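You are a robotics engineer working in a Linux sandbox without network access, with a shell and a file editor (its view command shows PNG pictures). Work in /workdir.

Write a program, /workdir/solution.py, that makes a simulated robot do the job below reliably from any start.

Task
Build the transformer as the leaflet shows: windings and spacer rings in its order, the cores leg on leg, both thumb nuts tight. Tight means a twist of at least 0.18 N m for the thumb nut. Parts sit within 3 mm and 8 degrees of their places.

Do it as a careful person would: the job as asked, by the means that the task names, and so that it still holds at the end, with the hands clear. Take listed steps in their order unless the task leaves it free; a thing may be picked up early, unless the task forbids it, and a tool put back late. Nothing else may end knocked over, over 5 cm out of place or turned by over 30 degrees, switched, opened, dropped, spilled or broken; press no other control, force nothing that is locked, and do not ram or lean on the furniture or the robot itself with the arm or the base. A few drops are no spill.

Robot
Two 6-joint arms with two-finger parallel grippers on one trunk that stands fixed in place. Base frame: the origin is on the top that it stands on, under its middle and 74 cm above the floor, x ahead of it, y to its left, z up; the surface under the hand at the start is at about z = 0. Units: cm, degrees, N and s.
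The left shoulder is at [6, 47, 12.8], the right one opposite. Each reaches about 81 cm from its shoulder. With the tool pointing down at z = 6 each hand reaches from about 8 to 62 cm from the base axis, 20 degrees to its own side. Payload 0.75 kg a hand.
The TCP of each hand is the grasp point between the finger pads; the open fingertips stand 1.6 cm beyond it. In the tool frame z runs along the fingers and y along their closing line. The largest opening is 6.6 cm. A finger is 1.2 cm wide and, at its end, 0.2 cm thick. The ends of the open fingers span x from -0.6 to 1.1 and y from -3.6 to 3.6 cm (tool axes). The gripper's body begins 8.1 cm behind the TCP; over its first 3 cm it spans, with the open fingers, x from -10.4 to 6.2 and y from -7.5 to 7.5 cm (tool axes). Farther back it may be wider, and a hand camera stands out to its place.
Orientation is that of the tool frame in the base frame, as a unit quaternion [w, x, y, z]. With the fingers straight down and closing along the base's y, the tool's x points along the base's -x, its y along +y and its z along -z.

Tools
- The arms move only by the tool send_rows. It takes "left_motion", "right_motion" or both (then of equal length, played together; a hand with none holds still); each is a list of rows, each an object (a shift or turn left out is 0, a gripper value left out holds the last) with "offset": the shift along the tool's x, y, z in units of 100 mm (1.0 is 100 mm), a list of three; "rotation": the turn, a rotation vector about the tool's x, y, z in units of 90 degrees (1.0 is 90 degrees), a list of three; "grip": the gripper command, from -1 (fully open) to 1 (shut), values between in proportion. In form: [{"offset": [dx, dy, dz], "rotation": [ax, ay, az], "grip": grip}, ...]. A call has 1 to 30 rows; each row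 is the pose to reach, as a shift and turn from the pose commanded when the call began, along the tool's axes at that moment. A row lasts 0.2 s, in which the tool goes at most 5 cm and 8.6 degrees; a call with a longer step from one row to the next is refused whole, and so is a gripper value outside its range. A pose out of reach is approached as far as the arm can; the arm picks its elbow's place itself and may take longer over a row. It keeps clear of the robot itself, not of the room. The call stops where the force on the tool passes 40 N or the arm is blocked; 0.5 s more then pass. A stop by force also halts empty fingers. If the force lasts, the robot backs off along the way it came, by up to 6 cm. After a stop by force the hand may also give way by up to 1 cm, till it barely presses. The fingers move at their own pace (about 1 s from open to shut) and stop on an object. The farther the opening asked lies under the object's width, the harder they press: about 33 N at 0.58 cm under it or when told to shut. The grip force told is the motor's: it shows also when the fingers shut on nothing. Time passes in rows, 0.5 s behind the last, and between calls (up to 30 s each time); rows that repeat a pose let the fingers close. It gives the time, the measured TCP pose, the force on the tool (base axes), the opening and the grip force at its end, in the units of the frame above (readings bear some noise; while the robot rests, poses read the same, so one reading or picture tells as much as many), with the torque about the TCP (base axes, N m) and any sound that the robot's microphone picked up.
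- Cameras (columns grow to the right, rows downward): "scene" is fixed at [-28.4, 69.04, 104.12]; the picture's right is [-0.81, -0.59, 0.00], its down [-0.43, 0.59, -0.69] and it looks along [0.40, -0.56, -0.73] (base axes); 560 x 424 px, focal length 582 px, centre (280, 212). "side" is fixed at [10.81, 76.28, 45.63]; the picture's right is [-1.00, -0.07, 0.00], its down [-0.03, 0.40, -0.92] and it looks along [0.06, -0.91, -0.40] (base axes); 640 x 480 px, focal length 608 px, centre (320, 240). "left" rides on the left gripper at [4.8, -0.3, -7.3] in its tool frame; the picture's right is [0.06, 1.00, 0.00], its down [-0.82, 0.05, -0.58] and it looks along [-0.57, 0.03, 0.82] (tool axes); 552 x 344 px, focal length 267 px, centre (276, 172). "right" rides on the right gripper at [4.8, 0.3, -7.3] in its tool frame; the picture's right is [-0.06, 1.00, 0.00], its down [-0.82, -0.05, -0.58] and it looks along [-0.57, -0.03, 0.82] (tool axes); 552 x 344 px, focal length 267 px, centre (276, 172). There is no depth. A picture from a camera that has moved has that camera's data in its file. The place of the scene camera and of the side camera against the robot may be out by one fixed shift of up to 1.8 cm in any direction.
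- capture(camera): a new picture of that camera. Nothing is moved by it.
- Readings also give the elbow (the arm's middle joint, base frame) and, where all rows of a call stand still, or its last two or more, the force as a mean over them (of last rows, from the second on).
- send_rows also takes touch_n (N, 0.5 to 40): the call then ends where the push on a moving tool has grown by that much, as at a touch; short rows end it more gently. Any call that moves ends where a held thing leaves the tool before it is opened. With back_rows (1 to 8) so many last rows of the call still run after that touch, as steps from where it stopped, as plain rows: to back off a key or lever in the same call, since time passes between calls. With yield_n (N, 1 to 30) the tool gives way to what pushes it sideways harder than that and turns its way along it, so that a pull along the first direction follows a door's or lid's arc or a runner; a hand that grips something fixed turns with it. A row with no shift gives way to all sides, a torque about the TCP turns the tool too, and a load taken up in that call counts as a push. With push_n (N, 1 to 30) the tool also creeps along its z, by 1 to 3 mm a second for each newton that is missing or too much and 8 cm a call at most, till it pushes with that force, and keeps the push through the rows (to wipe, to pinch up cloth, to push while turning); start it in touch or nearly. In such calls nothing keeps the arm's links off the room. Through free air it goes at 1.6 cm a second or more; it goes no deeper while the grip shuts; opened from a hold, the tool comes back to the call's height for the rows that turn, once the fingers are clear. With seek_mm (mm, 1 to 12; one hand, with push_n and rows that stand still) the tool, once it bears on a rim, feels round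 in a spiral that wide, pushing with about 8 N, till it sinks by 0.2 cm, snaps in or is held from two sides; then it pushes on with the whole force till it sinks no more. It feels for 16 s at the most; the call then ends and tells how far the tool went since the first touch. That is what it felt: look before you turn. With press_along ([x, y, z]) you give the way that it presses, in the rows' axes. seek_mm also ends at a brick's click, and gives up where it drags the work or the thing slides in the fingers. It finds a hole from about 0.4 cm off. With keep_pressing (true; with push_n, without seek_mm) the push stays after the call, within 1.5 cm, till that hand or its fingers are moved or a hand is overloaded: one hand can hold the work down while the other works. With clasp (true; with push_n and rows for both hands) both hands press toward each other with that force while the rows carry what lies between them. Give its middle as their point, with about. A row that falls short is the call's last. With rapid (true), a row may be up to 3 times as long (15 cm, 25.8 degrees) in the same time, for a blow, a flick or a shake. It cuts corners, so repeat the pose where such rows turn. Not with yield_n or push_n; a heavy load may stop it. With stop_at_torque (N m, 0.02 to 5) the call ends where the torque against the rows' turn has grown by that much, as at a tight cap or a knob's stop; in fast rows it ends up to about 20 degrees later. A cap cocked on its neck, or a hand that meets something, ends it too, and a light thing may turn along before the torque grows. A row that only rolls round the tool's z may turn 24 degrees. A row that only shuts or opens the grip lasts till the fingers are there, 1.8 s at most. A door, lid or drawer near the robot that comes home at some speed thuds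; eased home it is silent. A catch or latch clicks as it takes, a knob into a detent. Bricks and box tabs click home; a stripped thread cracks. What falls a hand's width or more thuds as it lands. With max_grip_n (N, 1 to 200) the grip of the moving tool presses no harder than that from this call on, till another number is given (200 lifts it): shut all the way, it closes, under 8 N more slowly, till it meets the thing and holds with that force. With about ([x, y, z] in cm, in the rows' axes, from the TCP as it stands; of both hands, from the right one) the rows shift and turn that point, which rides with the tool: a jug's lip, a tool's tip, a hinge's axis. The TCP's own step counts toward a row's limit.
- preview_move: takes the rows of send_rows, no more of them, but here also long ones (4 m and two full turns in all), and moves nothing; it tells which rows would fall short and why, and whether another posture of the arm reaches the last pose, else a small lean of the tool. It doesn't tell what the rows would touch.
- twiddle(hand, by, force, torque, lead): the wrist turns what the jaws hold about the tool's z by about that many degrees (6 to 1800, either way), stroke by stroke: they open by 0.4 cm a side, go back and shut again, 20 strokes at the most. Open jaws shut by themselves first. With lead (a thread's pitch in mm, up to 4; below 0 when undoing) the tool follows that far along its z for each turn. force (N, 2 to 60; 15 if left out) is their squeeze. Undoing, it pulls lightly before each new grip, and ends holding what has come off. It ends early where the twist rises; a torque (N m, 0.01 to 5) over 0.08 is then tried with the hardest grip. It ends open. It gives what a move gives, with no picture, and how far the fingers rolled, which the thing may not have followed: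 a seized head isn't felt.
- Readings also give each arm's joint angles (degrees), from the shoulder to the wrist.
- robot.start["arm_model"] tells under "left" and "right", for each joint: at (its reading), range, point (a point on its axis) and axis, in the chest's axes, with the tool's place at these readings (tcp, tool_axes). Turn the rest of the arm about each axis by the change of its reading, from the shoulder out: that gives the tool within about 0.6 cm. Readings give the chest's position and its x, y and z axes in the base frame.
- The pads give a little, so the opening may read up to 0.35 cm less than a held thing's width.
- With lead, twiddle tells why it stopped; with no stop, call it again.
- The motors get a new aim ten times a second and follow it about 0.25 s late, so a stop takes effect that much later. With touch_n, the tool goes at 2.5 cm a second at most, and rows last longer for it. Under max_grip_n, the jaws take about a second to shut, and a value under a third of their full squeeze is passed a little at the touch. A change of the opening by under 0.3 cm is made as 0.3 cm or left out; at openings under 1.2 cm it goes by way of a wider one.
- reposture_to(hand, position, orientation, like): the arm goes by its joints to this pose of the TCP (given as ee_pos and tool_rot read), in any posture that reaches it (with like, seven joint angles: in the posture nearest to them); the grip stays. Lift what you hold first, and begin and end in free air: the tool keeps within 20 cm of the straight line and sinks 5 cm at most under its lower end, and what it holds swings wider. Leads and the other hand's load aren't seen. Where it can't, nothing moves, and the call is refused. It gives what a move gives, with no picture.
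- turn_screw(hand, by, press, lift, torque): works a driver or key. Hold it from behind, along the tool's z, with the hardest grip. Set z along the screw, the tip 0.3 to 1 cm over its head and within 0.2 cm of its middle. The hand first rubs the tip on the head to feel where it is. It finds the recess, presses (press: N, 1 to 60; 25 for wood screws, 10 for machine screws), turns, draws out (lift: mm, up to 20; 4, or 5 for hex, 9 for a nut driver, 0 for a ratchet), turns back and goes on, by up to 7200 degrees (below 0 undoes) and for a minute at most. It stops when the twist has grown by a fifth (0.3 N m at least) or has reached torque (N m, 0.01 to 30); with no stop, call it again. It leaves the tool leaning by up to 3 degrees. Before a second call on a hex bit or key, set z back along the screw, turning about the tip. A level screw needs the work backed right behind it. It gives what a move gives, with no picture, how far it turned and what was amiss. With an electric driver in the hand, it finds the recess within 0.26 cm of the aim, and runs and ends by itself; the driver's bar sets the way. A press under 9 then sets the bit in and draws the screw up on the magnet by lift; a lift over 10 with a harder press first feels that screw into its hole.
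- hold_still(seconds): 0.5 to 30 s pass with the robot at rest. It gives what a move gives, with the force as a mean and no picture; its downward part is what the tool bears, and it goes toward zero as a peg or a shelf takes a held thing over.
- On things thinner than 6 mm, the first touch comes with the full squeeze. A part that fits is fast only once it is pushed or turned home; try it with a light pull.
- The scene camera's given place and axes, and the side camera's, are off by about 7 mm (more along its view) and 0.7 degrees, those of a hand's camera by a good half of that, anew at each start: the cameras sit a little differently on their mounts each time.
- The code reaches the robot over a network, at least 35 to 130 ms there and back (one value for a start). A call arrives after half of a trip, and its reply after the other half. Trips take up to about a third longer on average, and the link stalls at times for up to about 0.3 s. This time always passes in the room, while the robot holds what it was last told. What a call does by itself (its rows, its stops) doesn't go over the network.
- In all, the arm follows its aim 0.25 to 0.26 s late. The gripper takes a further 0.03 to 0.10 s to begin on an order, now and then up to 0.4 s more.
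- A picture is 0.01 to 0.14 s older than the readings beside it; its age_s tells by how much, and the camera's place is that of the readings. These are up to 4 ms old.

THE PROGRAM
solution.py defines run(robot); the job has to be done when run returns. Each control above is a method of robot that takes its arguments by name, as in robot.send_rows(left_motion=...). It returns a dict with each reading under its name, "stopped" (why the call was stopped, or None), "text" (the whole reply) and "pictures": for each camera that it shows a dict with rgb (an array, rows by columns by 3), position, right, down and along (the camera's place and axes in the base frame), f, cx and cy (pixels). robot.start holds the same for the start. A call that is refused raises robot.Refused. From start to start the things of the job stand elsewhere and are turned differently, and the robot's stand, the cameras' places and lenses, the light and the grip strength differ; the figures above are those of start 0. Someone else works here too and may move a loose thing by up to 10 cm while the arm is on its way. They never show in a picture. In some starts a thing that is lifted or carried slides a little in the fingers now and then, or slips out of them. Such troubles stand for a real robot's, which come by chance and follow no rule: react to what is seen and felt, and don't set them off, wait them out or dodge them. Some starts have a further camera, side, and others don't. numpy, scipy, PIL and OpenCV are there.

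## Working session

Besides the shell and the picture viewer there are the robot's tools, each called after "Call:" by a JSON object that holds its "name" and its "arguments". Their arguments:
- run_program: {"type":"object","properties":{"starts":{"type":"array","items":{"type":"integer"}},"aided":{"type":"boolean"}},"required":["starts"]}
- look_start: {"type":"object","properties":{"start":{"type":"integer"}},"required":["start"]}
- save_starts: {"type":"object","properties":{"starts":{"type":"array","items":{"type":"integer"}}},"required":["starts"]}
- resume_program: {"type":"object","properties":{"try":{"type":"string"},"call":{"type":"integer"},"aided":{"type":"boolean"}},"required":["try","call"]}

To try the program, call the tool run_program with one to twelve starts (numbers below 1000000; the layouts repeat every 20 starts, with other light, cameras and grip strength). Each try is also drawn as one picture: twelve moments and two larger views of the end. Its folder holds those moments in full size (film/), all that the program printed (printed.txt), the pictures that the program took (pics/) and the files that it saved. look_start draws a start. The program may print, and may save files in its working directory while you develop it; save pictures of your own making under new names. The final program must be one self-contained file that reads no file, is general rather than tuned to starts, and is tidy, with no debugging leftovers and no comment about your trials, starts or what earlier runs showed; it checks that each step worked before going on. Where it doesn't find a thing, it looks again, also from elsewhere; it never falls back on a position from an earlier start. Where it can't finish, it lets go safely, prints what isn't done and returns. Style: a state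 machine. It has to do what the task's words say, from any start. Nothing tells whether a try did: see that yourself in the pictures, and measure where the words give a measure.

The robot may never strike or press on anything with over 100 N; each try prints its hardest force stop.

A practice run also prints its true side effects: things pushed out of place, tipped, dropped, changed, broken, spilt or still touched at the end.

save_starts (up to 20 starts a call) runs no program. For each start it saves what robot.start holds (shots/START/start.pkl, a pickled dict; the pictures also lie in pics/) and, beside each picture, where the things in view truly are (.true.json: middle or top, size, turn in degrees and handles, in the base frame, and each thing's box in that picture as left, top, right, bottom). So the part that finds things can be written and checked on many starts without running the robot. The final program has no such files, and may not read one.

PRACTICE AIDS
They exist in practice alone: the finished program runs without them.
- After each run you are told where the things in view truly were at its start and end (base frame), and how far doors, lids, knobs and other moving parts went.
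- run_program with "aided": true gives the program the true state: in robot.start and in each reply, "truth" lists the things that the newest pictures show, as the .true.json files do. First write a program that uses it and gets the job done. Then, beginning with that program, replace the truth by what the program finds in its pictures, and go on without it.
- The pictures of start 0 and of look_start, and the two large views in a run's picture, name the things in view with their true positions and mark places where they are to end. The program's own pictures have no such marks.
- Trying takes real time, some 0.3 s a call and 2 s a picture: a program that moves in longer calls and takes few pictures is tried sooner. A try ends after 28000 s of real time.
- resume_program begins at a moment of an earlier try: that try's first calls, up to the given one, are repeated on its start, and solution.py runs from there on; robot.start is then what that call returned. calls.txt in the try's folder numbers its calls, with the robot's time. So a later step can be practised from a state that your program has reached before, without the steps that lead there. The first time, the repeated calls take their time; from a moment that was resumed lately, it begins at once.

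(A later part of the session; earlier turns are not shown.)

```bash
cd /workdir && sed -n 1,400p src/i_job.py
```

```text
# ---------------------------------------------------------------- the job

GRIP_FORCE, HARDEST = 24, 200
SURVEY = ((30, 52), (28, 44), (26, 36), (24, 28), (22, 20), (21, 12), (20, 4))
LANES = ((15, -24), (22, -16), (8, -30))
ALL_ROUND = ((-130, 8, 0, 0), (-65, -4, 0, 0), (0, 16, 0, 0), (65, -4, 0, 0), (130, 8, 0, 0))
SWEEP = ((0, 4, 0, 0), (0, 8, -4, -9), (0, 0, 4, 9))
CLOSE_UP = ((0, 8, 0, 0), (-40, -4, 8, 0), (40, -4, -8, 0))
LEEWAY = 4.0
TIGHT, SURELY_TIGHT, AMPLE, ROLL_FRICTION = 0.18, 0.225, 0.28, 0.04
FREE_RUN = 4.6 * 360 * DEG


class Job:
    """The state machine. Each state does one step, checks it and returns the state that comes next.

    A state that finds its step undone raises Trouble; recover then takes over.
    """

    def __init__(self, robot):
        self.arms = [Arm(robot, 'left'), Arm(robot, 'right')]
        self.calibration = Calibration(self.arms)
        self.views, self.things, self.built, self.decoys, self.slack = [], [], [], [], []
        self.bench = self.base = self.seen_base = self.thing = self.seen_thing = self.plan = self.held = None
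        self.base_lost = self.released = self.snug = self.freeing = False
        self.overviews = self.troubles = self.tries = 0
        self.leeway, self.rolled, self.felt, self.twists = LEEWAY, 0.0, np.zeros(3), []

    # ------------------------------------------------------------ what all states share

    @property
    def arm(self):
        return self.plan.grip.arm

    @property
    def shape(self):
        return LEAFLET_ORDER[len(self.built)]

    @property
    def foot(self):
        return self.held[:3, 3]

    @property
    def holding(self):
        return self.held is not None and self.arm.width > self.plan.grip.width - 0.6

    @property
    def seat(self):
        """Where the next part belongs, in the base's frame: around the part that guides it."""
        seat = seats()[len(self.built)]
        if 0 < len(self.built) < LEAFLET_ORDER.index(BAR):
            guide = self.built[min(1, len(self.built) - 1)][1]
            seat = pose(self.built[0][1][:3, :3], (*guide[:2, 3], seat[2, 3]))
        return seat

    def scene(self, without):
        """All known shapes with their poses, but for one thing."""
        return ([(BASE, self.base)] + [(shape, self.base @ at) for shape, at in self.built]
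                + [(thing.shape, thing.place) for thing in self.things if thing is not without])

    def map_without(self, thing, margin=0.4):
        self.bench.raise_map(self.base, self.scene(thing), [arm.chain.shoulder for arm in self.arms], margin)

    def travel(self, arm, goal):
        """Takes a hand to goal by a clear way, after the other one has made room. A part is carried low and slowly."""
        for other in self.arms:
            if other is not arm and apart(other.tool, parking(other)) > 3:
                other.move(*way(self.bench, other, parking(other), hand_points(6.6), HIGH)[::2], parking(other), step=4)
        points = hand_points(round(arm.width))
        if self.held is None:
            path = way(self.bench, arm, goal, points, HIGH)
            arm.move(path[0], *path[:-1:2], path[-1], path[-1], goal, step=4)
        else:
            path = way(self.bench, arm, goal, np.vstack([points, apply(self.held, body_points(self.thing.shape))]), LOW)
            arm.move(path[0], *path, path[-1], goal, step=2.4)

    def rise(self, z=12.5):
        """Lifts the hand straight out of whatever it stands in."""
        arm = self.arm
        if arm.tool[2, 3] < z - 0.5:
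            heights = sorted({min(arm.tool[2, 3] + 2, z), z})
            arm.move(*[leaned(arm, at_height(arm.tool, height)) for height in heights], step=1.2)

    def look(self):
        return self.arm.look().hide_fingers()

    def measure_held(self, view):
        """Finds how the part sits in the fingers; it may have slid, or swung about their closing line."""
        mount, shape = self.arm.mount, self.thing.shape
        starts = [inv(mount) @ pose(p=TIPS) @ pose(rot_y(swing * DEG)) @ pose(p=-TIPS) @ self.held
                  for swing in (0, -8, 8, -16, 16, -25, 25)]
        still, slid = [view.fit(shape, T, info(0.2, 0.05, 0.15, 0.8, 2, 2), reaches=(3.5, 2.5, 2))
                       for T in (starts[0], view.slide(shape, starts[:1], 16)[0])]
        swung = [view.fit(shape, T, info(0.3, 0.1, 0.3, 2, 5, 3), reaches=(4, 2.5, 2))
                 for T in view.slide(shape, starts[1:], 16)[:3]]
        fit = max(zip([still, slid, *swung], (0, 0.03, 0.09, 0.09, 0.09)), key=lambda option: option[0].support - option[1]
                  + view.match(shape, option[0].pose) - 0.3 * lean(inv(still.pose) @ option[0].pose))[0]
        say(' held %.2f %.0f' % (fit.support, fit.amount), untwist(inv(self.held) @ mount @ fit.pose) / [1, 1, 1, DEG, DEG, DEG])  #DEV
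        note('held', view, [(shape, fit.pose)])  #DEV
        if fit.support < 0.55:
            raise Trouble('the %s does not sit in the fingers' % shape.name)
        self.held = mount @ fit.pose
        swing = lean(self.plan.grip.hold @ self.held)
        if swing > (5 if shape is NUT else 14) * DEG and self.plan.direct:
            raise Trouble('the %s hangs askew in the fingers' % shape.name)

    def sight_base(self, view, guesses, reach, more=()):
        body = Assembly([(BASE, np.eye(4)), *self.built, *more])
        others = [] if self.held is None else [(self.thing.shape, inv(view.arm.mount) @ self.held)]
        sighting = sight_assembly(view, body, guesses, reach, others)
        say(' base %.2f %.0f' % (sighting.fit.support, sighting.fit.amount), untwist(inv(self.base) @ seen_at(sighting)) / [1, 1, 1, DEG, DEG, DEG])  #DEV
        note('base', view, [(body, sighting.fit.pose, others)])  #DEV
        return sighting

    def measure_base(self, view, reach, more=()):
        """Finds the base's pose as this arm sees it."""
        sighting = self.sight_base(view, [shifted(self.base, UP * z) for z in (0, -0.3, 0.3)], reach, more)
        if sighting.score < 0.64:
            self.base_lost = True
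            raise Trouble('the base is not where it was')
        self.seen_base = seen_at(sighting)
        self.base = levelled(self.seen_base)

    # ------------------------------------------------------------ looking round

    def overview(self):
        """Each hand in turn takes pictures along a lane high over the bench."""
        for arm in self.arms:
            arm.move(at_height(arm.tool, max(arm.tool[2, 3], 20)), parking(arm), step=4)
        found = []
        for arm, y in zip(self.arms, LANES[self.overviews % len(LANES)]):
            if arm.width < 6.3:
                arm.grip(6.6)
            views = []
            for x, target in SURVEY:
                arm.move(facing(np.array([x, y, 36.0]), (target, y, 0)), step=4)
                views.append(arm.look())
            arm.move(parking(arm), step=4)
            if arm.bench_colour is None:
                arm.finger_mount = find_mount(views)
                arm.bench_colour = bench_colour([view.hide_fingers() for view in views])
            found += [view.hide_fingers() for view in views]
        self.overviews += 1
        return found

    def survey(self):
        self.views += self.overview()
        found = find_base(self.views)
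        if not found:
            raise Trouble('the base is not to be seen')
        self.calibration = Calibration(self.arms)
        self.calibration.new_mark(levelled(seen_at(found[0])))
        for sighting in found:
            self.book_base(sighting)
        return self.calibrate

    def book_base(self, sighting):
        self.calibration.add(sighting, 0)
        self.calibration.solve(3, 1e4)
        self.base = self.calibration.marks[0]

    def calibrate(self):
        """Each hand looks at the base from all round, which gives away the arm's errors."""
        for arm in sorted(self.arms, key=lambda a: flat(a.chain.shoulder - self.base[:3, 3])):
            self.bench = Bench(self.views)
            self.map_without(None)
            for goal in outlooks(self.bench, arm, self.base[:3, 3] + UP, ALL_ROUND, 28):
                self.travel(arm, goal)
                found = find_base([arm.look().hide_fingers()])
                say('look', arm.side, goal[:3, 3], [round(s.score, 2) for s in found])  #DEV
                for sighting in found[:1]:
                    self.book_base(sighting)
        self.calibration.solve(4)
        return self.stock

    def stock(self):
        self.bench = Bench(self.views)
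        for group in take_stock(self.views, self.base, self.bench):
            thing = standing(group[0])
            mark = self.calibration.new_mark(thing.place)
            for sighting in group:
                if sighting.score > 0.75:
                    self.calibration.add(sighting, mark)
            self.things.append(thing)
        self.calibration.solve(4)
        self.base = self.calibration.marks[0]
        for thing, place in zip(self.things, self.calibration.marks[1:]):
            thing.place = pose(thing.place[:3, :3], place[:3, 3])
        self.bench = Bench(self.views)
        self.bench.account_for(self.base, self.things)
        self.views = []
        say('errors', [a.errors / np.r_[[DEG] * 10, 1, DEG, DEG] for a in self.arms], 'base', self.base[:2, 3], yaw_of(self.base) / DEG)  #DEV
        say([(t.shape.name, t.place[:3, 3].round(1).tolist()) for t in self.things])  #DEV
        return self.choose

    # ------------------------------------------------------------ picking

    def plan_for(self, thing):
        """The best plan for a thing. If a close look has not made one possible, the hand may brush what stands near."""
        for margin in (0.4, 0.0)[:1 + thing.inspected]:
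            self.map_without(thing, margin)
            plan = best_plan(self.bench, self.arms, thing, self.base @ self.seat)
            if plan is not NO_PLAN:
                break
        return plan

    def pair_nuts(self, nuts):
        """Of two nuts, the one for the first stud, such that both come to their studs most easily."""
        costs = np.zeros((2, 2))
        for (i, nut), (j, seat) in itertools.product(enumerate(nuts), enumerate(seats()[-2:])):
            self.map_without(nut)
            costs[i, j] = min(6, onward_cost(self.bench, self.arms, nut, self.base @ seat))
        return nuts[:1] if costs[0, 0] + costs[1, 1] <= costs[1, 0] + costs[0, 1] else nuts[1:]

    def choose(self):
        """Decides which thing comes next, which hand takes it and how."""
        if len(self.built) == len(LEAFLET_ORDER):
            return self.finish
        if self.base_lost:
            return self.seek_base
        if not self.built and self.leeway > 1 and not reach_studs(self.arms, self.base, 30):
            return self.slide_base
        for thing in self.things:
            thing.take_as(self.shape)
        things = [thing for thing in self.things if thing.shape is self.shape]
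        if not things:
            self.thing = None
            return self.search_all
        least = min(quarters(thing.shape, thing.place) for thing in things)
        things = [thing for thing in things if quarters(thing.shape, thing.place) == least]
        if self.shape is NUT and len(things) == 2 and not self.troubles:
            things = self.pair_nuts(things)
        plan, self.thing = min([(self.plan_for(thing), thing) for thing in things], key=lambda option: option[0].cost)
        if plan is NO_PLAN:
            raise Trouble('no hand can get at the %s' % self.shape.name)
        self.plan, self.released, self.freeing, self.tries, self.views = plan, False, False, 0, []
        say('PLAN', self.shape.name, self.arm.side, 'cost %.1f pitch %.0f tilt %.0f' % (plan.cost, pitch_of(plan.grip.hold) / DEG, tilt_of(self.thing.place) / DEG), plan.direct, plan.grip.opening, self.thing.middle, plan.landing[:3, 3], '%.0f' % (tilt_of(plan.landing) / DEG))  #DEV
        return self.approach

    def slide_base(self):
        """Draws the base a little nearer, so that an upright hand can work on both its studs."""
        self.map_without(None)
        plan, leeway, self.leeway = slide_plan(self.bench, self.arms, self.base, self.leeway), self.leeway, 0
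        if plan is NO_PLAN:
            return self.choose
        self.plan, arm, before, hold = plan, plan.grip.arm, self.base, plan.grip.turn @ plan.grip.hold
        self.travel(arm, leaned(arm, shifted(self.base @ hold, UP * HIGH)))
        self.measure_base(self.look(), 25)
        goal = self.seen_base @ hold
        arm.move(shifted(goal, UP * 6), shifted(goal, UP * 0.5), step=1.0, grip=grip_for(plan.grip.opening))
        arm.settle(goal, TIPS, side=0.1, height=0.08, tilt=1.0, yaw=1.0, tries=6)
        arm.grip(0, GRIP_FORCE)
        start = arm.tool
        if abs(arm.width - plan.grip.width) < 0.4:
            arm.move(shifted(start, (plan.landing[:3, 3] - before[:3, 3]) * (1, 1, 0)), step=0.4, learn=False)
        self.base = levelled(arm.tool @ inv(start) @ self.base)
        say(' slid', arm.width, self.base[:3, 3] - before[:3, 3])  #DEV
        arm.grip(plan.grip.opening)
        self.rise()
        self.measure_base(self.look(), 25)
        self.leeway = leeway - apart(self.base, before) - 0.5
        self.bench.account_for(self.base, [])
        return self.choose

    def approach(self):
        """Goes to the part and takes a close look at where and how it lies."""
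        thing, shape = self.thing, self.thing.shape
        self.map_without(None)
        self.travel(self.arm, backed(thing.place @ self.plan.grip.turn @ self.plan.grip.hold, LOOK_BACK))
        if self.arm.width < 6.3:
            self.arm.grip(6.6)
        view = self.look()
        sighting = sight_part(view, shape, thing.place, 8 if shape is BAR else 25, 1.5, view.among(around(thing.middle, shape, self.scene(thing))))
        seen = seen_at(sighting)
        say(' close %.2f %.2f' % (sighting.score, sighting.fit.support), untwist(inv(thing.place) @ seen) / [1, 1, 1, DEG, DEG, DEG])  #DEV
        note('close', view, [(sighting.shape, sighting.fit.pose)])  #DEV
        if thing.inspected and (sighting.fit.support < 0.55 or sighting.score < 0.25):
            raise Trouble('the %s is not where it was' % shape.name)
        if not thing.inspected and (sighting.fit.support < 0.78 or sighting.score < 0.35):
            return self.inspect
        turn = 0.0 if shape.is_round and lean(thing.place) < 0.1 else rotvec(seen[:3, :3] @ thing.place[:3, :3].T)[2]
        middle, level = apply(seen, shape.middle), thing.middle[2]
        thing.place, self.seen_thing = [
            shifted(turned(thing.place, rot_z(turn), shape.middle), along_sight(view, middle, z) - thing.middle)
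            for z in (level, np.clip(middle[2], level - 0.45, level + 0.45))]
        return self.pick

    def pick(self):
        """Closes the fingers on the part and lifts it a little. For a thin part their tips first feel for the bench."""
        arm, thing, grip = self.arm, self.thing, self.plan.grip
        goal = self.seen_thing @ grip.turn @ grip.hold
        arm.move(backed(goal, 4), backed(goal, 0.4), step=1.0, grip=grip_for(grip.opening))
        arm.settle(goal, TIPS, side=0.08, height=0.08, tilt=1.0, yaw=0.8, tries=6)
        if thing.middle[2] < 0.3:
            arm.dip(TIPS, self.seen_thing[2, 3] - 0.15)
        arm.grip(0, GRIP_FORCE)
        say(' pick', arm.miss(goal, TIPS)[:3], 'width', arm.width, 'force', arm.reply[arm.side + '_finger_force'], arm.push)  #DEV
        if not -0.5 < arm.width - grip.width < 0.15:
            raise Trouble('the fingers missed the %s' % thing.shape.name)
        self.held = inv(arm.tool) @ self.seen_thing @ grip.turn
        self.held[1, 3] -= apply(self.held, thing.shape.middle)[1]
        self.map_without(thing)
        arm.move(leaned(arm, shifted(arm.tool, UP * LOW)), step=1.0)
        self.measure_held(self.look())
        return self.carry if self.plan.direct else self.put_down

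    def put_down(self):
        """Sets the part down where the plan says, to be taken anew."""
        arm, shape, plan = self.arm, self.thing.shape, self.plan
        goal = plan.landing @ inv(self.held)
        if reach_cost(self.bench, arm, shifted(goal, UP * 0.4), plan.grip.opening) == math.inf:
            goal = plan.landing @ plan.grip.hold
        goal = shifted(goal, UP * max(shape.lowest(plan.landing) + 0.08 - shape.lowest(goal @ self.held), 0.1 - tip_height(goal)))
        self.travel(arm, leaned(arm, shifted(goal, UP * 2)))
        arm.move(shifted(goal, UP * 0.3), step=0.5)
        arm.dip(TIPS, apply(goal, TIPS)[2])
        place = arm.tool @ self.held
        say(' put', place[:3, 3], '%.0f %.2f' % (tilt_of(place) / DEG, shape.lowest(place)), arm.push)  #DEV
        self.update(Thing(shape, shifted(place, -UP * shape.lowest(place))))
        self.held = None
        arm.grip(plan.grip.opening)
        arm.move(leaned(arm, backed(arm.tool, LOOK_BACK)), step=1.5)
        return self.choose if tilt_of(place) < 6 * DEG else self.inspect

    def update(self, thing):
        """Books what is now known of the part that is being worked on."""
        self.things = [other for other in self.things if other is not self.thing] + [thing]
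        self.thing = thing

    # ------------------------------------------------------------ placing

    def over_seat(self, z):
        """The seat raised to height z, as this arm has seen and felt it."""
        return shifted(self.seen_base @ at_height(self.seat, z), self.felt)

    def tool_over(self, z):
        """The tool pose that holds the part upright over its seat, with its foot at height z."""
        turn = yaw_of(inv(self.over_seat(z)) @ self.plan.landing)
        turn = turn if self.shape.is_round else turn - wrap(turn, math.pi)
        return self.over_seat(z) @ pose(rot_z(turn)) @ inv(pose(DOWN, self.foot) if self.shape is NUT else self.held)

    def measure_both(self):
        """The held part against the mouth of its way in, from one picture."""
        view, sighted = self.look(), self.seen_base
        self.measure_held(view)
        self.measure_base(view, 8)
        say(' drift', apply(inv(sighted) @ self.seen_base, self.seat[:3, 3]) - self.seat[:3, 3])  #DEV
        if self.shape is NUT and apart(sighted @ self.seat, self.seen_base @ self.seat) < 0.4:
            self.seen_base = sighted
        off = inv(self.over_seat(HOLDS[self.shape].entry)) @ self.arm.tool @ self.held
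        say(' both', self.arm.tool[:3, :3].T @ self.seen_base[:3, :3] @ off[:3, 3] * (1, 1, -1), '%.1f' % (lean(off) / DEG))  #DEV
        return off

    def take_as_rim(self, height):
        """The part rests on a rim that it seems to be height above: it is misjudged along the line of sight."""
        sight = self.arm.tool[:3, :3] @ (self.foot - (STUD_X * (self.shape is BAR), 0, 0) - self.arm.mount[:3, 3])
        self.felt = sight / sight[2] * np.clip(self.felt[2] + height, -0.35, 0.35)
        say(' felt', self.felt)  #DEV

    def carry(self):
        arm, self.seen_base, self.felt = self.arm, self.base, np.zeros(3)
        hover = HOLDS[self.shape].entry + 1.8
        self.travel(arm, leaned(arm, self.tool_over(hover)))
        view = self.look()
        self.measure_held(view)
        self.measure_base(view, 18)
        if self.shape is NUT:
            return self.sight_stud
        arm.move(leaned(arm, self.tool_over(hover)), step=1.2)
        return self.aim

    def sight_stud(self):
        """From above, the nut hides its stud. So the stud is sighted from two sides, and is where the sights cross."""
        arm, top, crossings = self.arm, self.seat[:3, 3] * (1, 1, 0) + UP * STUD_TOP, []
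        for aside in (4.8, -2.7):
            arm.move(leaned(arm, self.tool_over(STUD_TOP + 1.5) @ pose(p=(aside, 0, 0))), step=1.2)
            view = self.look()
            self.measure_base(view, 18)
            body, T = Assembly([(BASE, np.eye(4)), *self.built]), inv(view.camera) @ self.seen_base
            edges = view.edges(body, T, [(NUT, inv(arm.mount) @ self.held)])
            close = np.linalg.norm(edges.points - top, axis=1) < 2.2
            if close.sum() > 8:
                T = view.pull(T, T, info(0.05, 0.05, 0.05, 0.01, 0.01, 0.01), Edges(*[a[close] for a in edges]), 2.5).pose
            note('stud', view, [(body, T, [(NUT, inv(arm.mount) @ self.held)])])  #DEV
            ray = view.camera[:3, :3] @ apply(T, top) / np.linalg.norm(apply(T, top))
            crossings.append((1.02 * np.eye(3) - np.outer(ray, ray), apply(view.camera @ T, top)))
        stud = np.linalg.solve(sum(W for W, _ in crossings), sum(W @ point for W, point in crossings))
        say(' crossed', [(arm.tool[:3, :3].T @ (point - stud)).round(2) for _, point in crossings], stud)  #DEV
        self.seen_base = shifted(self.seen_base, stud - apply(self.seen_base, top))
        arm.move(leaned(arm, self.tool_over(STUD_TOP + 1.8)), step=1.2)
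        return self.feel_stud

    def hover(self, goal):
        """Brings the part down, by the shoulder, till it is a little over where the tool pose goal would hold it."""
        q, level = self.arm.joints_for(goal), apply(goal, self.foot)[2]
        if not self.arm.play([self.arm.swung(q, self.foot, level + rise) for rise in (1.5, 1.5, 1.1, 0.8, 0.6)]):
            raise Trouble('the %s met something over the base' % self.shape.name)
```

```bash
cd /workdir && sed -n 400,740p src/i_job.py
```

```text
    def feel_stud(self):
        """Rests the nut on the stud, beside its hole, to feel at what height the two meet."""
        arm, goal = self.arm, self.tool_over(STUD_TOP) @ pose(p=(0, 0.55, 0))
        self.hover(goal)
        arm.settle(goal, self.foot, side=0.08, height=0.1, tilt=1.5, yaw=3.0, tries=5, swing=True)
        arm.dip(self.foot, apply(goal, self.foot)[2] - 0.4)
        say(' dipped', arm.push)  #DEV
        off = self.measure_both()
        if off[2, 3] > -0.25:
            self.take_as_rim(off[2, 3])
        self.lift()
        return self.aim

    def aim(self):
        """Hovers over the way in and lines the part up, so that a swing of the shoulder will take it in."""
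        arm, entry, angle = self.arm, HOLDS[self.shape].entry, 2.4 * self.tries
        self.hover(self.tool_over(entry))
        self.measure_both()
        goal = shifted(self.tool_over(entry), 0.045 * math.sqrt(self.tries) * np.array([math.cos(angle), math.sin(angle), 0]))
        arm.settle(goal, self.foot, side=0.035, height=0.1, tilt=1.0, yaw=0.4 if self.shape is BAR else 1.0, tries=10, swing=True)
        say(' settled', arm.miss(goal, self.foot, arm.swung(arm.q, self.foot, apply(goal, self.foot)[2])) / [1, 1, 1, DEG, DEG, DEG], 'hover %.2f' % -arm.miss(goal, self.foot)[2])  #DEV
        return self.enter

    def enter(self):
        """Dips the part a little into its way, and looks whether it went in or met a rim."""
        arm, shape = self.arm, self.shape
        level = apply(self.tool_over(HOLDS[shape].entry), self.foot)[2]
        arm.dip(self.foot, level - (0.38 if shape is NUT else 0.32))
        if shape is BAR and apply(arm.tool, self.foot)[2] < level - 0.12:
            arm.dip(self.foot, level - 0.62)
        say(' dipped', arm.push, '%.2f' % (apply(arm.tool, self.foot)[2] - level))  #DEV
        off = self.measure_both()
        if shape is NUT:
            return self.start_nut if off[2, 3] < -0.1 and flat(off[:3, 3]) < 0.22 else self.draw_back
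        if off[2, 3] < (-0.38 if shape is BAR else -0.17) and lean(off) < 5 * DEG:
            return self.lower
        if lean(off) < 2.5 * DEG and (shape is BAR or off[2, 3] > 0):
            self.take_as_rim(off[2, 3])
        return self.draw_back

    def lift(self):
        """Takes the held part straight up by the shoulder alone, so that it drags nothing along."""
        arm = self.arm
        height = apply(arm.tool, self.foot)[2]
        if not arm.play([arm.swung(arm.q, self.foot, height + rise) for rise in (0.4, 0.8, 1.2, 1.7)], learn=False):
            raise Trouble('the %s is caught' % self.shape.name)

    def draw_back(self):
        self.tries += 1
        if self.tries > 6:
            raise Trouble('the %s does not go in' % self.shape.name)
        self.lift()
        return self.sight_stud if self.shape is NUT else self.aim

    def lower(self):
        """Lowers the part till just over its seat, and lets go."""
        arm = self.arm
        goal = self.tool_over(self.seat[2, 3] + 0.1 + max(0.0, HOLDS[self.shape].lowest - tip_height(inv(self.held))))
        if arm.miss(goal, self.foot)[2] < -0.6:
            arm.move(shifted(goal, UP * 0.15), step=0.4, learn=False)
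        if -0.7 < arm.miss(goal, self.foot)[2] < -0.15:
            arm.dip(self.foot, apply(goal, self.foot)[2])
        say(' lowered', arm.miss(goal, self.foot) / [1, 1, 1, DEG, DEG, DEG], arm.push)  #DEV
        self.held, self.released = None, True
        arm.grip(min(6.6, self.plan.grip.width + 2.2))
        return self.check

    def check(self):
        """Looks whether the part sits in its place, and where exactly it and its guide have come to rest."""
        arm, shape = self.arm, self.shape
        self.rise()
        self.map_without(self.thing)
        over = self.base @ pose(rot_z(yaw_of(inv(self.base) @ self.plan.landing)), self.seat[:3, 3])
        self.travel(arm, leaned(arm, at_height(over @ hand_pose((1, 0, 0)), max(12.6, self.seat[2, 3] + 6))))
        view = self.look()
        self.measure_base(view, 20, [(shape, self.seat)])
        base, built = inv(view.camera) @ self.seen_base, self.built + [(shape, self.seat)]
        for k in [len(built) - 1] + [1] * (2 < len(built) <= LEAFLET_ORDER.index(UPPER_CORE)):
            part, at = built[k]
            others = [(BASE, base)] + [(other, base @ T) for j, (other, T) in enumerate(built) if j != k]
            fit = view.fit(part, base @ at, info(0.1, 0.1, 0.1, 1, 1, 2), others, reaches=(4, 2.5, 2))
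            off = inv(base @ at) @ fit.pose
            colour = view.mean('plain' if part in (SPACER, BAR) else part.colour, grown(view.covered(part, fit.pose, others), -1))
            say(' check', part.name, '%.2f %.0f col %.2f' % (fit.support, fit.amount, colour), untwist(off) / [1, 1, 1, DEG, DEG, DEG])  #DEV
            if part is shape and (fit.support < 0.62 or colour < 0.4 or abs(off[2, 3]) > 0.27 or lean(off) > 4 * DEG):
                raise Trouble('the %s is not in its place' % shape.name)
            fit = view.fit(part, base @ at, info(0.1, 0.1, 0.01, 0.1, 0.1, 2), others, reaches=(3.5, 2.5, 2))
            built[k] = (part, levelled(inv(base) @ fit.pose, at[2, 3]))
        return self.tick_off(built)

    def tick_off(self, built):
        if self.shape is NUT and max(self.twists) < TIGHT:
            self.slack.append(max(self.twists))
        self.things.remove(self.thing)
        for arm in self.arms:
            arm.failures = []
        self.built, self.troubles, self.released, self.thing, self.twists = built, 0, False, None, []
        return self.choose

    # ------------------------------------------------------------ the thumb nuts

    def free_roll(self, sense):
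        """How far the wrist can roll, clockwise for a sense of 1, before its range ends or the hand nears something."""
        arm, points, by = self.arm, hand_points(4)[hand_points(4)[:, 2] < -2], 0.0
        allowed = min(1.0, self.bench.risk(apply(arm.tool, points)))
        while (sense * -arm.chain.sign * arm.q[5] + by + 5 * DEG < 165 * DEG
               and self.bench.risk(apply(arm.tool @ pose(rot_z(sense * (by + 5 * DEG))), points)) <= allowed):
            by += 5 * DEG
        return sense * by

    def start_nut(self):
        """Gives the nut its first turn in the grip that brought it: the less, the farther it is off the wrist's axis."""
        self.arm.roll(min(self.free_roll(1), 0.5 / max(flat(self.foot), 0.2)), 8, stop_at_torque=0.15)
        self.thing.place = pose(self.seen_base[:3, :3], apply(self.arm.tool, self.foot))
        say(' started', self.foot)  #DEV
        self.held, self.released, self.snug, self.tries, self.rolled = None, True, False, 0, 0.0
        return self.regrip

    def reach_nut(self):
        """Brings an upright hand over a nut that sits on its stud but is not yet tight."""
        self.map_without(None)
        width = HOLDS[NUT].width
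        options = [Grip(0, arm, np.eye(4), grasp(NUT, 0), width, width + 1.4) for arm in self.arms]
        plan = direct_plan(self.bench, NUT, options, self.base @ self.seat)
        if plan is NO_PLAN:
            raise Trouble('no hand can get at the thumb nut')
        self.plan, self.released, self.snug, self.tries, self.rolled = plan, True, False, 0, FREE_RUN
        self.travel(self.arm, leaned(self.arm, at_height(plan.landing, STUD_TOP + 2) @ plan.grip.hold))
        return self.regrip

    def regrip(self):
        """Lets go, rolls back, looks at the nut and sets the wrist's axis on it."""
        arm, nut = self.arm, self.thing
        arm.grip(HOLDS[NUT].width + 1.4)
        arm.roll(max(self.free_roll(-1), -70 * DEG) if self.snug else self.free_roll(-1), 22)
        view = self.look()
        fit = view.fit(NUT, view.slide(NUT, [inv(view.camera) @ nut.place], 18)[0], info(0.2, 0.2, 0.2, 1, 1, 2))
        seen = view.camera @ fit.pose
        say(' nut %.2f' % fit.support, seen[:3, 3] - (self.base @ self.seat)[:3, 3], apply(inv(nut.place), seen[:3, 3]), apply(inv(seen) @ arm.tool, (0, 0, TIP_Z))[2].round(2), '%.1f' % (lean(inv(nut.place) @ arm.tool) / DEG))  #DEV
        note('nut', view, [(NUT, fit.pose)])  #DEV
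        if fit.support < 0.7 or np.linalg.norm(seen[:3, 3] - nut.place[:3, 3]) > 0.9:
            raise Trouble('the thumb nut is not on its stud')
        nut.place, self.tries = pose(nut.place[:3, :3], seen[:3, 3]), self.tries + 1
        self.base = shifted(self.base, (nut.place - self.base @ self.seat)[:3, 3] * (1, 1, 0))
        if self.tries > 45 or self.rolled > 4 * FREE_RUN:
            raise Trouble('the thumb nut does not run down its stud')
        goal = nut.place @ pose(rot_z(yaw_of(inv(nut.place) @ arm.tool))) @ grasp(NUT, 0)
        if arm.tool[2, 3] > goal[2, 3] + 0.8:
            arm.move(shifted(goal, UP * 1.2), shifted(goal, UP * 0.2), step=0.5)
        arm.settle(goal, (0, 0, TIP_Z), side=0.06, height=0.12, tilt=1.0, yaw=5, tries=6)
        return self.tighten if self.snug else self.turn

    def turn(self):
        """One stroke, slow near the end of the thread, and stopped where the nut comes home."""
        arm = self.arm
        arm.grip(0, GRIP_FORCE)
        if abs(arm.width - HOLDS[NUT].width) > 0.3:
            raise Trouble('the fingers missed the thumb nut')
        before, by = arm.q[5], self.free_roll(1)
        self.snug = not arm.roll(by, 20 if self.rolled + by < FREE_RUN else 4, stop_at_torque=0.13) or arm.twist > 0.12
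        self.rolled += abs(arm.q[5] - before)
        say(' turned %.0f' % (abs(arm.q[5] - before) / DEG), self.snug, '%.2f' % arm.twist, arm.width)  #DEV
        return self.regrip

    def tighten(self):
        """Creeps on with the hardest grip till the twist is ample, or has been enough and falls as the fingers slip."""
        arm, twists, reached = self.arm, [0.0, 0.0], 0.0
        arm.grip(0, HARDEST)
        while len(twists) < (26 if reached > 0.06 else 12):
            arm.roll((1.5 if twists[-1] > 0.06 else 3) * DEG, 2)
            twists.append(arm.twist - ROLL_FRICTION)
            lately = float(np.mean(twists[-3:]))
            reached = max(reached, lately)
            if lately > AMPLE or reached > SURELY_TIGHT and lately < reached - 0.015:
                break
        say(' tight %.2f' % reached, np.array(twists[2:]) + ROLL_FRICTION, arm.reply[arm.side + '_finger_force'], arm.width)  #DEV
        self.snug = reached > 0.11
        self.twists += [reached] * self.snug
        if not self.snug or reached < SURELY_TIGHT and len(self.twists) < 4:
            return self.regrip
        arm.grip(HOLDS[NUT].width + 2.2)
        return self.check

    # ------------------------------------------------------------ when a step fails

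    def recover(self):
        """Gets the hand clear. A part still in the fingers is put down on the bench."""
        if not self.things and not self.built:
            return self.survey
        for arm in self.arms:
            arm.failures += [arm.tool] * (apart(arm.tool, parking(arm)) > 3)
        if self.holding and not (self.freeing and self.arm.blocked):
            self.freeing = True
            self.lift()
            self.map_without(self.thing)
            grip = self.plan.grip._replace(cost=0, hold=inv(self.held))
            back = Plan(1e6, grip, self.thing.place @ grip.turn, False)
            self.plan = cheapest([back, relay_plan(self.bench, self.arms, self.thing, [grip], self.base @ self.seat)])
            return self.put_down
        if self.held is not None:
            self.thing.place, self.held = levelled(self.arm.tool @ self.held), None
        elif self.released:
            self.thing.place = self.base @ self.seat
        if self.plan is not None:
            self.arm.grip(max(self.arm.width, self.plan.grip.opening))
            self.rise()
        if self.base_lost:
            return self.seek_base
        if self.thing is None:
            return self.choose
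        return self.inspect if self.released else self.search

    def sweep(self, target, manners, height):
        """Pictures of a place, from the arm that is nearer."""
        self.map_without(None)
        arm = min(self.arms, key=lambda a: flat(a.chain.shoulder - target))
        for goal in outlooks(self.bench, arm, target, manners, height):
            self.travel(arm, goal)
            if arm.width < 6.3:
                arm.grip(6.6)
            yield arm.look().hide_fingers()

    def seek_base(self):
        for views in (self.sweep(self.base[:3, 3], SWEEP, 28), None):
            for view in views or self.overview():
                guesses = [guess for _, guess in base_guesses(view)[:2]]
                guesses += [self.base @ pose(rot_z(turn * DEG)) for turn in range(-75, 91, 15)]
                sighting = self.sight_base(view, guesses, 100, [(self.shape, self.seat)] * self.released)
                if sighting.score > 0.76 and sighting.fit.amount > 120:
                    seen = view.camera @ alike(BASE, sighting.fit, inv(view.camera) @ self.base).pose
                    self.base, self.base_lost = levelled(seen), False
                    self.bench.account_for(self.base, [])
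                    if self.released:
                        self.thing.place = self.base @ self.seat
                    return self.inspect if self.released else self.choose
        raise Trouble('the base is not to be found')

    def take_up(self, views, near, least):
        """Books the next part where these pictures show it with a score over least; tells whether they do."""
        shape, scene, best = self.shape, self.scene(self.thing), Location(least, None, None)
        self.map_without(self.thing)
        done = self.decoys + [apply(place, other.middle) for other, place in scene if other.colour == shape.colour]
        for spot in likely_spots(views, shape, self.bench, scene, near, done)[:8]:
            found = locate(views, shape, spot, scene)
            if found.score > best.score:
                found = found._replace(score=found.score * self.bench.credit(shape, found.place))
                best = max(best, found, key=lambda location: location.score)
            say(' heap', spot, '%.2f' % found.score)  #DEV
            if best.score > 0.7:
                break
        note_all('search', views, shape, best.place, scene)  #DEV
        if best.place is not None:
            self.update(Thing(shape, best.place))
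        return best.place is not None

    def search(self):
        """Looks for the part around where it was last."""
        near = self.thing.middle * (1, 1, 0)
        self.views = list(self.sweep(near, SWEEP, 28))
        return self.inspect if self.take_up(self.views, near, 0.5) else self.search_all

    def search_all(self):
        """Looks for the part all over the bench, and settles for a poorer likeness."""
        views, self.views = self.views + self.overview(), []
        if not self.take_up(views, self.base[:3, 3] if self.thing is None else self.thing.middle, 0.22):
            self.troubles, self.decoys = self.troubles + 2, []
            raise Trouble('the %s is not to be found' % self.shape.name)
        return self.inspect

    def inspect(self):
        """Looks at the part from three sides to see how it lies; it may even be in its seat."""
        shape, middle, self.released = self.shape, self.thing.middle, False
        views = list(self.sweep(middle, CLOSE_UP, 19))
        if flat(middle - self.base[:3, 3]) < 11:
            sightings = [s for view in views for s in [self.sight_base(view, [self.base], 15)] if s.score > 0.66]
            self.base = self.base @ twist(np.mean([untwist(inv(self.base) @ levelled(seen_at(s))) for s in sightings] or [np.zeros(6)], 0))
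        found = locate(views, shape, middle, self.scene(self.thing))
        note_all('inspect', views, shape, found.place, self.scene(self.thing))  #DEV
        if found.score < 0.36:
            self.decoys.append(middle)
            raise Trouble('the %s is not where it was' % shape.name)
        on_rest = self.bench.rest[cells(middle)] and not self.bench.over_base[cells(middle)]
        self.update(Thing(shape, found.place, found.sighting.view if on_rest else None))
        self.thing.inspected, self.decoys = True, []
        self.bench.widen(bare_in(views) & (distances(middle) < shape.length + 9))
        self.bench.account_for(self.base, [self.thing])
        off = inv(self.base @ self.seat) @ self.thing.place
        say(' lies %.2f' % found.score, self.thing.middle, 'tilt %.0f low %.2f' % (tilt_of(found.place) / DEG, shape.lowest(found.place)), self.thing.on_rest)  #DEV
        if shape is NUT and flat(off[:3, 3]) < 0.5 and -0.6 < off[2, 3] < 1 and tilt_of(off) < 12 * DEG:
            return self.tick_off(self.built + [(shape, self.seat)]) if self.twists and off[2, 3] < 0.45 else self.reach_nut
        if flat(off[:3, 3]) < 0.35 and abs(off[2, 3]) < 0.28 and same_way(shape, off, np.eye(4), 6 * DEG):
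            return self.tick_off(self.built + [(shape, self.seat)])
        return self.choose

    # ------------------------------------------------------------ the end

    def finish(self):
        """Lets go of whatever is held, takes the hands clear and tells what is not done."""
        if self.plan is not None:
            self.held = None
            self.arm.grip(max(self.arm.width, self.plan.grip.opening))
            self.rise()
        for arm in self.arms:
            arm.move(leaned(arm, at_height(arm.tool, max(arm.tool[2, 3], 16))), parking(arm))
        return None

    def report(self):
        missing = [shape.name for shape in LEAFLET_ORDER[len(self.built):]]
        if missing:
            print('Not in place:', ', '.join(missing))
        for twist_reached in self.slack:
            print('Not tight: a thumb nut took only %.2f N m' % twist_reached)
        if not missing and not self.slack:
            print('The transformer is built.')


PATIENCE = 12


def run(robot):
    job = Job(robot)  #FINAL
    state = job.survey  #FINAL
    job, state = resumed(robot, None, None)  #DEV
    while state:
        snapshot(job, state)  #DEV
        try:
            state = state()
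        except (Trouble, robot.Refused) as trouble:
            say('TROUBLE', trouble)  #DEV
            job.troubles += 1
            if state == job.finish:
                break
            if job.troubles > PATIENCE + 2 or job.troubles > PATIENCE and not job.holding:
                print('Giving up:', trouble)
                state = job.finish
            else:
                state = job.recover
    job.report()
```

```bash
cd /workdir && grep -n "" runs/032_start88/log.txt | awk -F: '{print}' | grep -n "46 N" | head; L=$(grep -n "46 N" runs/032_start88/log.txt | cut -d: -f1); sed -n "$((L-45)),$((L+25))p" runs/032_start88/log.txt | cut -c1-220
```

```text
297:297:   ? ['stops so far: 1, the hardest at 46 N']
298:298:   ! left astray stopped in row 11 (left hand): the force on the tool passed its limit at 46 N (the readings are from after the stop); the commanded pose is now the measured one []
301:301:   ? ['stops so far: 1, the hardest at 46 N']
303:303:   ? ['stops so far: 1, the hardest at 46 N']
304:304:   ? ['stops so far: 1, the hardest at 46 N']
305:305:   ? ['stops so far: 1, the hardest at 46 N']
307:307:   ? ['stops so far: 1, the hardest at 46 N']
309:309:   ? ['stops so far: 1, the hardest at 46 N']
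310:310:   ? ['stops so far: 1, the hardest at 46 N']
314:314:   ? ['stops so far: 1, the hardest at 46 N']bash: 297
298
301
303
304
305
307
309
310
314
315
318
320
322
324
326
327
329
332
335
337
343
345
348
355
357
359
360
366
367
370
372
374
376
377
379
382
383
386
388
394
396
398
400
402
405
407
415
417
423
425
427
429
431
433
435
438
446
448
454
456
458
460
462
464
466
468
471
473
481
483
489
491
493
496
504
506
512
514
516
518
521
523
531
533
539
541
544
552
554
560
562
564
566
568
570
572
574
576
579
589
591
592
593
595
597
599
600
604
605
608
610
611
613
616
619
621
627
629
631
633
636
637
644
646
648
649
655
656
659
661
663
665
666
668
671
675
677
680
682
683
685
692
694
700
703
705
712
715
716
717
720
722
723
724
725
728
729
730
731
734
736
738
740
741
742
743
746
747
748
749
752
754
756
757
758
759
762
763
764
765
768
770
771
772
775
776
777
778
781
782
783
786
787
788
789
792
794
796
797
798
799
802
803
804
805
808
810
812
814
816
817
821
822
825
827
829
831
833
834
835
836
837
838
839
840
841
842
844
846
847
853
854
857
859
860
862
865
869
871
874
876
878
879
881
883
890
892
898
901
903
905
912
915
916
917
920
922
924
926
928
930
931
932
935
936
937
938
941
943
944
945
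946
949
950
951
952
955
956
957
958
961
962
963
964
967
968
969
970
973
974
975
976
979
980
981
982
985
986
987
988
991
993
994
995
996
999
1000
1001
1002
1005
1007
1009
1010
1014
1015
1018
1020
1022
1024
1026
1028
1029
1030
1031
1032
1033
1034
1035
1036
1037
1038
1039
1041
1043
1044
1049
1050
1051: arithmetic syntax error in expression (error token is "298
301
303
304
305
307
309
310
314
315
318
320
322
324
326
327
329
332
335
337
343
345
348
355
357
359
360
366
367
370
372
374
376
377
379
382
383
386
388
394
396
398
400
402
405
407
415
417
423
425
427
429
431
433
435
438
446
448
454
456
458
460
462
464
466
468
471
473
481
483
489
491
493
496
504
506
512
514
516
518
521
523
531
533
539
541
544
552
554
560
562
564
566
568
570
572
574
576
579
589
591
592
593
595
597
599
600
604
605
608
610
611
613
616
619
621
627
629
631
633
636
637
644
646
648
649
655
656
659
661
663
665
666
668
671
675
677
680
682
683
685
692
694
700
703
705
712
715
716
717
720
722
723
724
725
728
729
730
731
734
736
738
740
741
742
743
746
747
748
749
752
754
756
757
758
759
762
763
764
765
768
770
771
772
775
776
777
778
781
782
783
786
787
788
789
792
794
796
797
798
799
802
803
804
805
808
810
812
814
816
817
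821
822
825
827
829
831
833
834
835
836
837
838
839
840
841
842
844
846
847
853
854
857
859
860
862
865
869
871
874
876
878
879
881
883
890
892
898
901
903
905
912
915
916
917
920
922
924
926
928
930
931
932
935
936
937
938
941
943
944
945
946
949
950
951
952
955
956
957
958
961
962
963
964
967
968
969
970
973
974
975
976
979
980
981
982
985
986
987
988
991
993
994
995
996
999
1000
1001
1002
1005
1007
1009
1010
1014
1015
1018
1020
1022
1024
1026
1028
1029
1030
1031
1032
1033
1034
1035
1036
1037
1038
1039
1041
1043
1044
1049
1050
1051")
```

```bash
cd /workdir && dev/lg 032_start88 '^\[|PLAN|both|dipped|felt|settled|held|TROUBLE| base ' | sed -n '/PLAN clamp/,/PLAN thumb/p' | cut -c1-170 | head -150
```

```text
PLAN clamp bar right cost 0.1 pitch 0 tilt 0 True 4.2 [11.1  -7.27  0.45] [32.61 -6.72  7.08] 0
[301] approach
[304] pick
 held 0.95 76 [-0.02 -0.01 -0.04 -0.04 -2.06 -0.12]
[311] carry
 held 0.90 73 [-0.01  0.02  0.09 -0.28  1.1  -0.2 ]
 base 0.99 71 [ 0.12  0.    0.11 -1.68  0.03  0.17]
[315] aim
 held 0.87 74 [ 0.01 -0.   -0.   -0.16  0.1  -0.02]
 base 0.97 71 [-0.01 -0.01  0.08 -1.85  0.08 -0.16]
 both [-0.03  0.06  0.44] 0.6
 settled [ 0.03 -0.    0.   -0.18 -0.06 -0.19] hover 0.46
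[322] enter
 dipped 4.7 -0.04
 held 0.85 74 [ 0.02 -0.01  0.01 -0.08 -0.59 -0.09]
 base 0.95 70 [ 0.07  0.04  0.11 -1.58  0.02  0.06]
 both [-0.06  0.   -0.06] 0.7
 felt [ 0.04  0.04 -0.06]
[325] draw_back
[326] aim
 held 0.86 74 [-0.02  0.    0.01 -0.1  -0.1   0.04]
 base 0.97 71 [-0.05 -0.08  0.12 -1.85  0.05  0.05]
 both [-0.05 -0.04  0.59] 0.8
 settled [ 0.01 -0.03  0.   -0.19 -0.18  0.29] hover 0.56
[335] enter
 dipped 5.1 0.04
 held 0.87 74 [ 0.    0.    0.    0.15 -0.4   0.02]
 base 0.94 71 [ 0.03  0.02  0.12 -1.74  0.05  0.03]
 both [-0.02  0.03  0.04] 0.6
 felt [ 0.01  0.01 -0.02]
[337] draw_back
[338] aim
 held 0.86 74 [ 0.    0.   -0.    0.06 -0.05  0.  ]
 base 0.99 71 [ 0.    0.01  0.1  -1.74  0.03 -0.05]
 both [-0.09  0.03  0.38] 0.6
 settled [ 0.03 -0.02  0.    0.21  0.02  0.14] hover 0.40
[348] enter
 dipped 6.7 -0.09
 held 0.88 77 [ 0.03 -0.   -0.01 -0.04 -0.61 -0.13]
 base 0.95 73 [-0.02  0.    0.13 -1.77  0.12 -0.08]
 both [-0.01 -0.09 -0.13] 0.5
 felt [ 0.1   0.1  -0.15]
[351] draw_back
[352] aim
 held 0.87 77 [ 0.01 -0.   -0.01  0.   -0.03 -0.02]
 base 0.99 70 [-0.01  0.01  0.11 -1.81  0.14  0.05]
 both [-0.05  0.08  0.56] 0.8
 settled [-0.02  0.01  0.   -0.01  0.2   0.17] hover 0.59
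[357] enter
 dipped 5.4 0.10
 held 0.87 77 [ 0.01  0.    0.    0.14 -0.03  0.01]
 base 0.96 69 [ 0.01 -0.01  0.11 -1.72 -0.03  0.04]
 both [-0.11 -0.01  0.11] 0.2
 felt [ 0.03  0.03 -0.05]
[359] draw_back
[360] aim
 held 0.87 77 [-0.01  0.    0.01  0.07 -0.1   0.02]
 base 0.98 67 [ 0.03 -0.01  0.1  -1.74  0.01  0.03]
 both [-0.    0.03  0.4 ] 0.9
 settled [ 0.    0.01  0.   -0.28 -0.12  0.25] hover 0.38
[366] enter
 dipped 6.5 0.00
 held 0.87 76 [-0.01 -0.    0.01 -0.17 -0.49  0.04]
 base 0.96 68 [ 0.    0.01  0.12 -1.69  0.05 -0.05]
 both [ 0.1   0.04 -0.01] 0.6
 felt [ 0.03  0.03 -0.05]
[369] draw_back
[370] aim
 held 0.85 77 [ 0.02 -0.   -0.01 -0.1   0.07  0.03]
 base 1.00 68 [-0.05  0.    0.09 -1.79  0.07 -0.07]
 both [-0.13  0.05  0.52] 0.4
 settled [-0.01 -0.02  0.    0.64 -0.05 -0.08] hover 0.51
[374] enter
 dipped 5.5 0.17
 held 0.89 78 [-0.03  0.01 -0.2  -0.03 -0.6  -0.04]
 base 0.93 75 [-0.01 -0.01  0.13 -1.84  0.23  0.01]
 both [ 0.04 -0.12 -0.08] 0.6
 felt [ 0.08  0.08 -0.13]
[376] draw_back
[377] aim
 held 0.90 78 [ 0.02 -0.01 -0.04 -0.03 -0.58  0.05]
 base 0.97 71 [ 0.02  0.04  0.13 -1.74  0.04  0.04]
 both [-0.05 -0.03  0.56] 1.1
 settled [-0.05 -0.03  0.   -0.59  0.36  0.06] hover 0.51
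[388] enter
 dipped 2.8 0.05
 held 0.87 77 [-0.01 -0.   -0.   -0.06 -0.09  0.01]
 base 0.99 71 [ 0.   -0.01  0.09 -1.73  0.09  0.03]
 both [-0.06  0.15  0.1 ] 0.8
 felt [ 0.02  0.02 -0.03]
[390] draw_back
TROUBLE the clamp bar does not go in
[390] recover
[391] put_down
[398] choose
PLAN clamp bar right cost 2.0 pitch 0 tilt 0 True 4.2 [20.95  0.    0.45] [32.67 -6.61  7.08] 0
[398] approach
[401] pick
 held 0.97 75 [-0.01 -0.01  0.13  0.04  0.78 -0.1 ]
[406] carry
 held 0.94 76 [-0.03  0.01 -0.07 -0.03 -1.2  -0.04]
 base 0.99 70 [ 0.01  0.01  0.11 -1.62 -0.01 -0.12]
[409] aim
 held 0.91 76 [-0.    0.   -0.    0.04 -0.04 -0.01]
 base 0.97 72 [ 0.03 -0.05  0.1  -1.62 -0.    0.07]
 both [-0.01  0.02  0.59] 0.8
 settled [-0.   -0.01  0.   -0.12  0.16 -0.3 ] hover 0.58
[415] enter
 dipped 2.8 -0.59
 held 0.89 77 [-0.03 -0.01  0.01  0.02 -1.27 -0.15]
 base 0.88 81 [ 0.05  0.    0.12 -1.42  0.03  0.02]
 both [ 0.13 -0.1  -0.61] 0.9
[418] lower
[420] check
 base 0.81 179 [-0.18  0.03  0.12 -0.4   0.45  0.05]
[423] choose
PLAN thumb nut right cost 0.0 pitch 0 tilt 0 True 4.7 [ 15.76 -18.92   0.65] [ 29.29 -10.43   7.98] 0
```

```bash
cd /workdir && sed -n 255,325p runs/032_start88/log.txt | grep -v 'stops so far' | cut -c1-220
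```

```text
PLAN upper core left cost 2.5 pitch -20 tilt 0 True 4.4 [24.32 16.49  1.54] [32.56 -6.71  3.88] 0
[237] approach
 close 0.69 0.99 [-0.   -0.01 -0.07  0.26 -0.13  0.55]
[240] pick
   s [-0.02 -0.18 -0.58 -0.1   0.21 -0.13] [ 0.    1.13  0.    0.98 -0.85 -1.02]
   s [ 0.05  0.1  -0.02  0.29 -0.29  0.25] [ 0.    0.    0.   -0.56  0.    0.63]
 pick [-0.03  0.02  0.01] width 2.14 force 23.4 0.0
 held 1.00 61 [-0.01  0.01  0.08  0.12  0.06 -0.1 ]
[246] carry
 held 1.00 61 [ 0.02 -0.   -0.36 -0.05 -0.2   0.05]
 base 0.95 113 [-0.13 -0.18  0.17  0.76 -0.97 -0.31]
[249] aim
 held 0.97 61 [ 0.01 -0.   -0.01 -0.12 -0.1  -0.04]
 base 0.85 117 [ 0.06  0.06  0.15  0.14 -0.77  0.13]
 drift [ 0.07  0.1  -0.02]
 both [-0.35 -0.02  0.82] 0.2
   s [ 0.1  -0.04 -0.   -0.57 -0.41 -0.21] [ 0.    0.   -0.34 -0.15  0.   -0.36]
   s [ 0.55 -0.73 -0.   -2.1  -1.3   0.73] [ 0.    0.   -4.02 -0.2   0.    0.54]
   s [ 0.01 -0.24 -0.   -1.07 -0.3  -0.25] [ 0.    0.   -0.98  0.3   0.   -0.34]
   s [ 0.34 -0.54 -0.   -1.66 -1.07  0.74] [ 0.    0.   -3.15  0.    0.    0.58]
   s [-0.28  0.47 -0.    0.59  0.21 -0.68] [ 0.   -0.    2.55  0.    0.   -0.86]
   s [ 0.67 -0.95  0.   -2.47 -1.52  1.2 ] [ 0.    0.   -5.09 -0.17  0.    1.02]
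   s [-0.05 -0.09 -0.   -0.81 -0.12 -0.16] [ 0.   -0.    0.    0.23  0.   -0.87]
   s [ 0.14 -0.16  0.   -0.74 -0.63  0.68] [ 0.    0.   -1.06  0.    0.    0.33]
   s [-0.04  0.07 -0.   -0.29 -0.23  0.27] [ 0.   -0.    0.38  0.    0.    0.  ]
   s [ 0.16 -0.29  0.   -1.01 -0.57  0.06] [ 0.    0.   -1.45  0.    0.    0.  ]
 settled [ 0.46 -0.77  0.   -2.21 -1.22  0.92] hover -0.53
[261] enter
   dip more 0.9845373862349183 -0.5
 dipped 6.0 0.09
 held 0.86 64 [ 0.29  0.25 -0.1   4.52 -7.33  0.1 ]
 base 0.90 139 [ 0.05 -0.05  0.13 -0.04 -0.36 -0.01]
 drift [ 0.08 -0.04 -0.02]
 both [-0.12 -0.7  -0.09] 6.4
[264] draw_back
[265] aim
 held 1.00 63 [-0.22  0.09  0.28  2.01  6.8   0.26]
 base 0.86 144 [ 0.07  0.05  0.14  0.33 -0.28  0.02]
 drift [0.08 0.02 0.01]
 both [ 0.63 -1.69  0.89] 7.7
   s [ 0.71 -1.74 -0.   -3.31  6.79 -0.49] [ -2.8    0.   -90.65  10.27  44.44   9.18]
   s [  6.74 -15.44   0.     3.56   9.59  -1.39] [  0.     0.   -50.35   4.46  23.81   3.02]
   ! left astray stopped in row 11 (left hand): the force on the tool passed its limit at 46 N (the readings are from after the stop); the commanded pose is now the measured one []
TROUBLE the left arm was stopped while settling
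[269] recover
[270] put_down
   dip more 0.3263443595741613 -0.6
 put [21.03  0.17  0.05] 0 0.04 -1.5
[276] choose
PLAN upper core right cost 0.1 pitch 0 tilt 0 True 4.4 [21.03  0.17  1.54] [32.69 -6.76  3.88] 0
[276] approach
 close 0.72 0.94 [-0.36 -0.21 -0.03 -0.1   0.12  1.19]
[279] pick
   s [ 0.17 -0.03 -0.29  0.25 -0.09 -0.19] [-0.2   0.    0.59  0.   -0.94  0.  ]
   s [ 0.04 -0.01  0.1  -0.21 -0.28  0.13] [ 0.    0.    0.   -0.12  0.    0.  ]
   s [ 0.05  0.03  0.1  -0.2  -0.29  0.48] [ 0.    0.    0.   -0.11  0.   -0.41]
   s [ 0.16  0.02  0.1  -0.1  -0.51  0.01] [ 0.    0.    0.   -0.41 -0.18  0.14]
```

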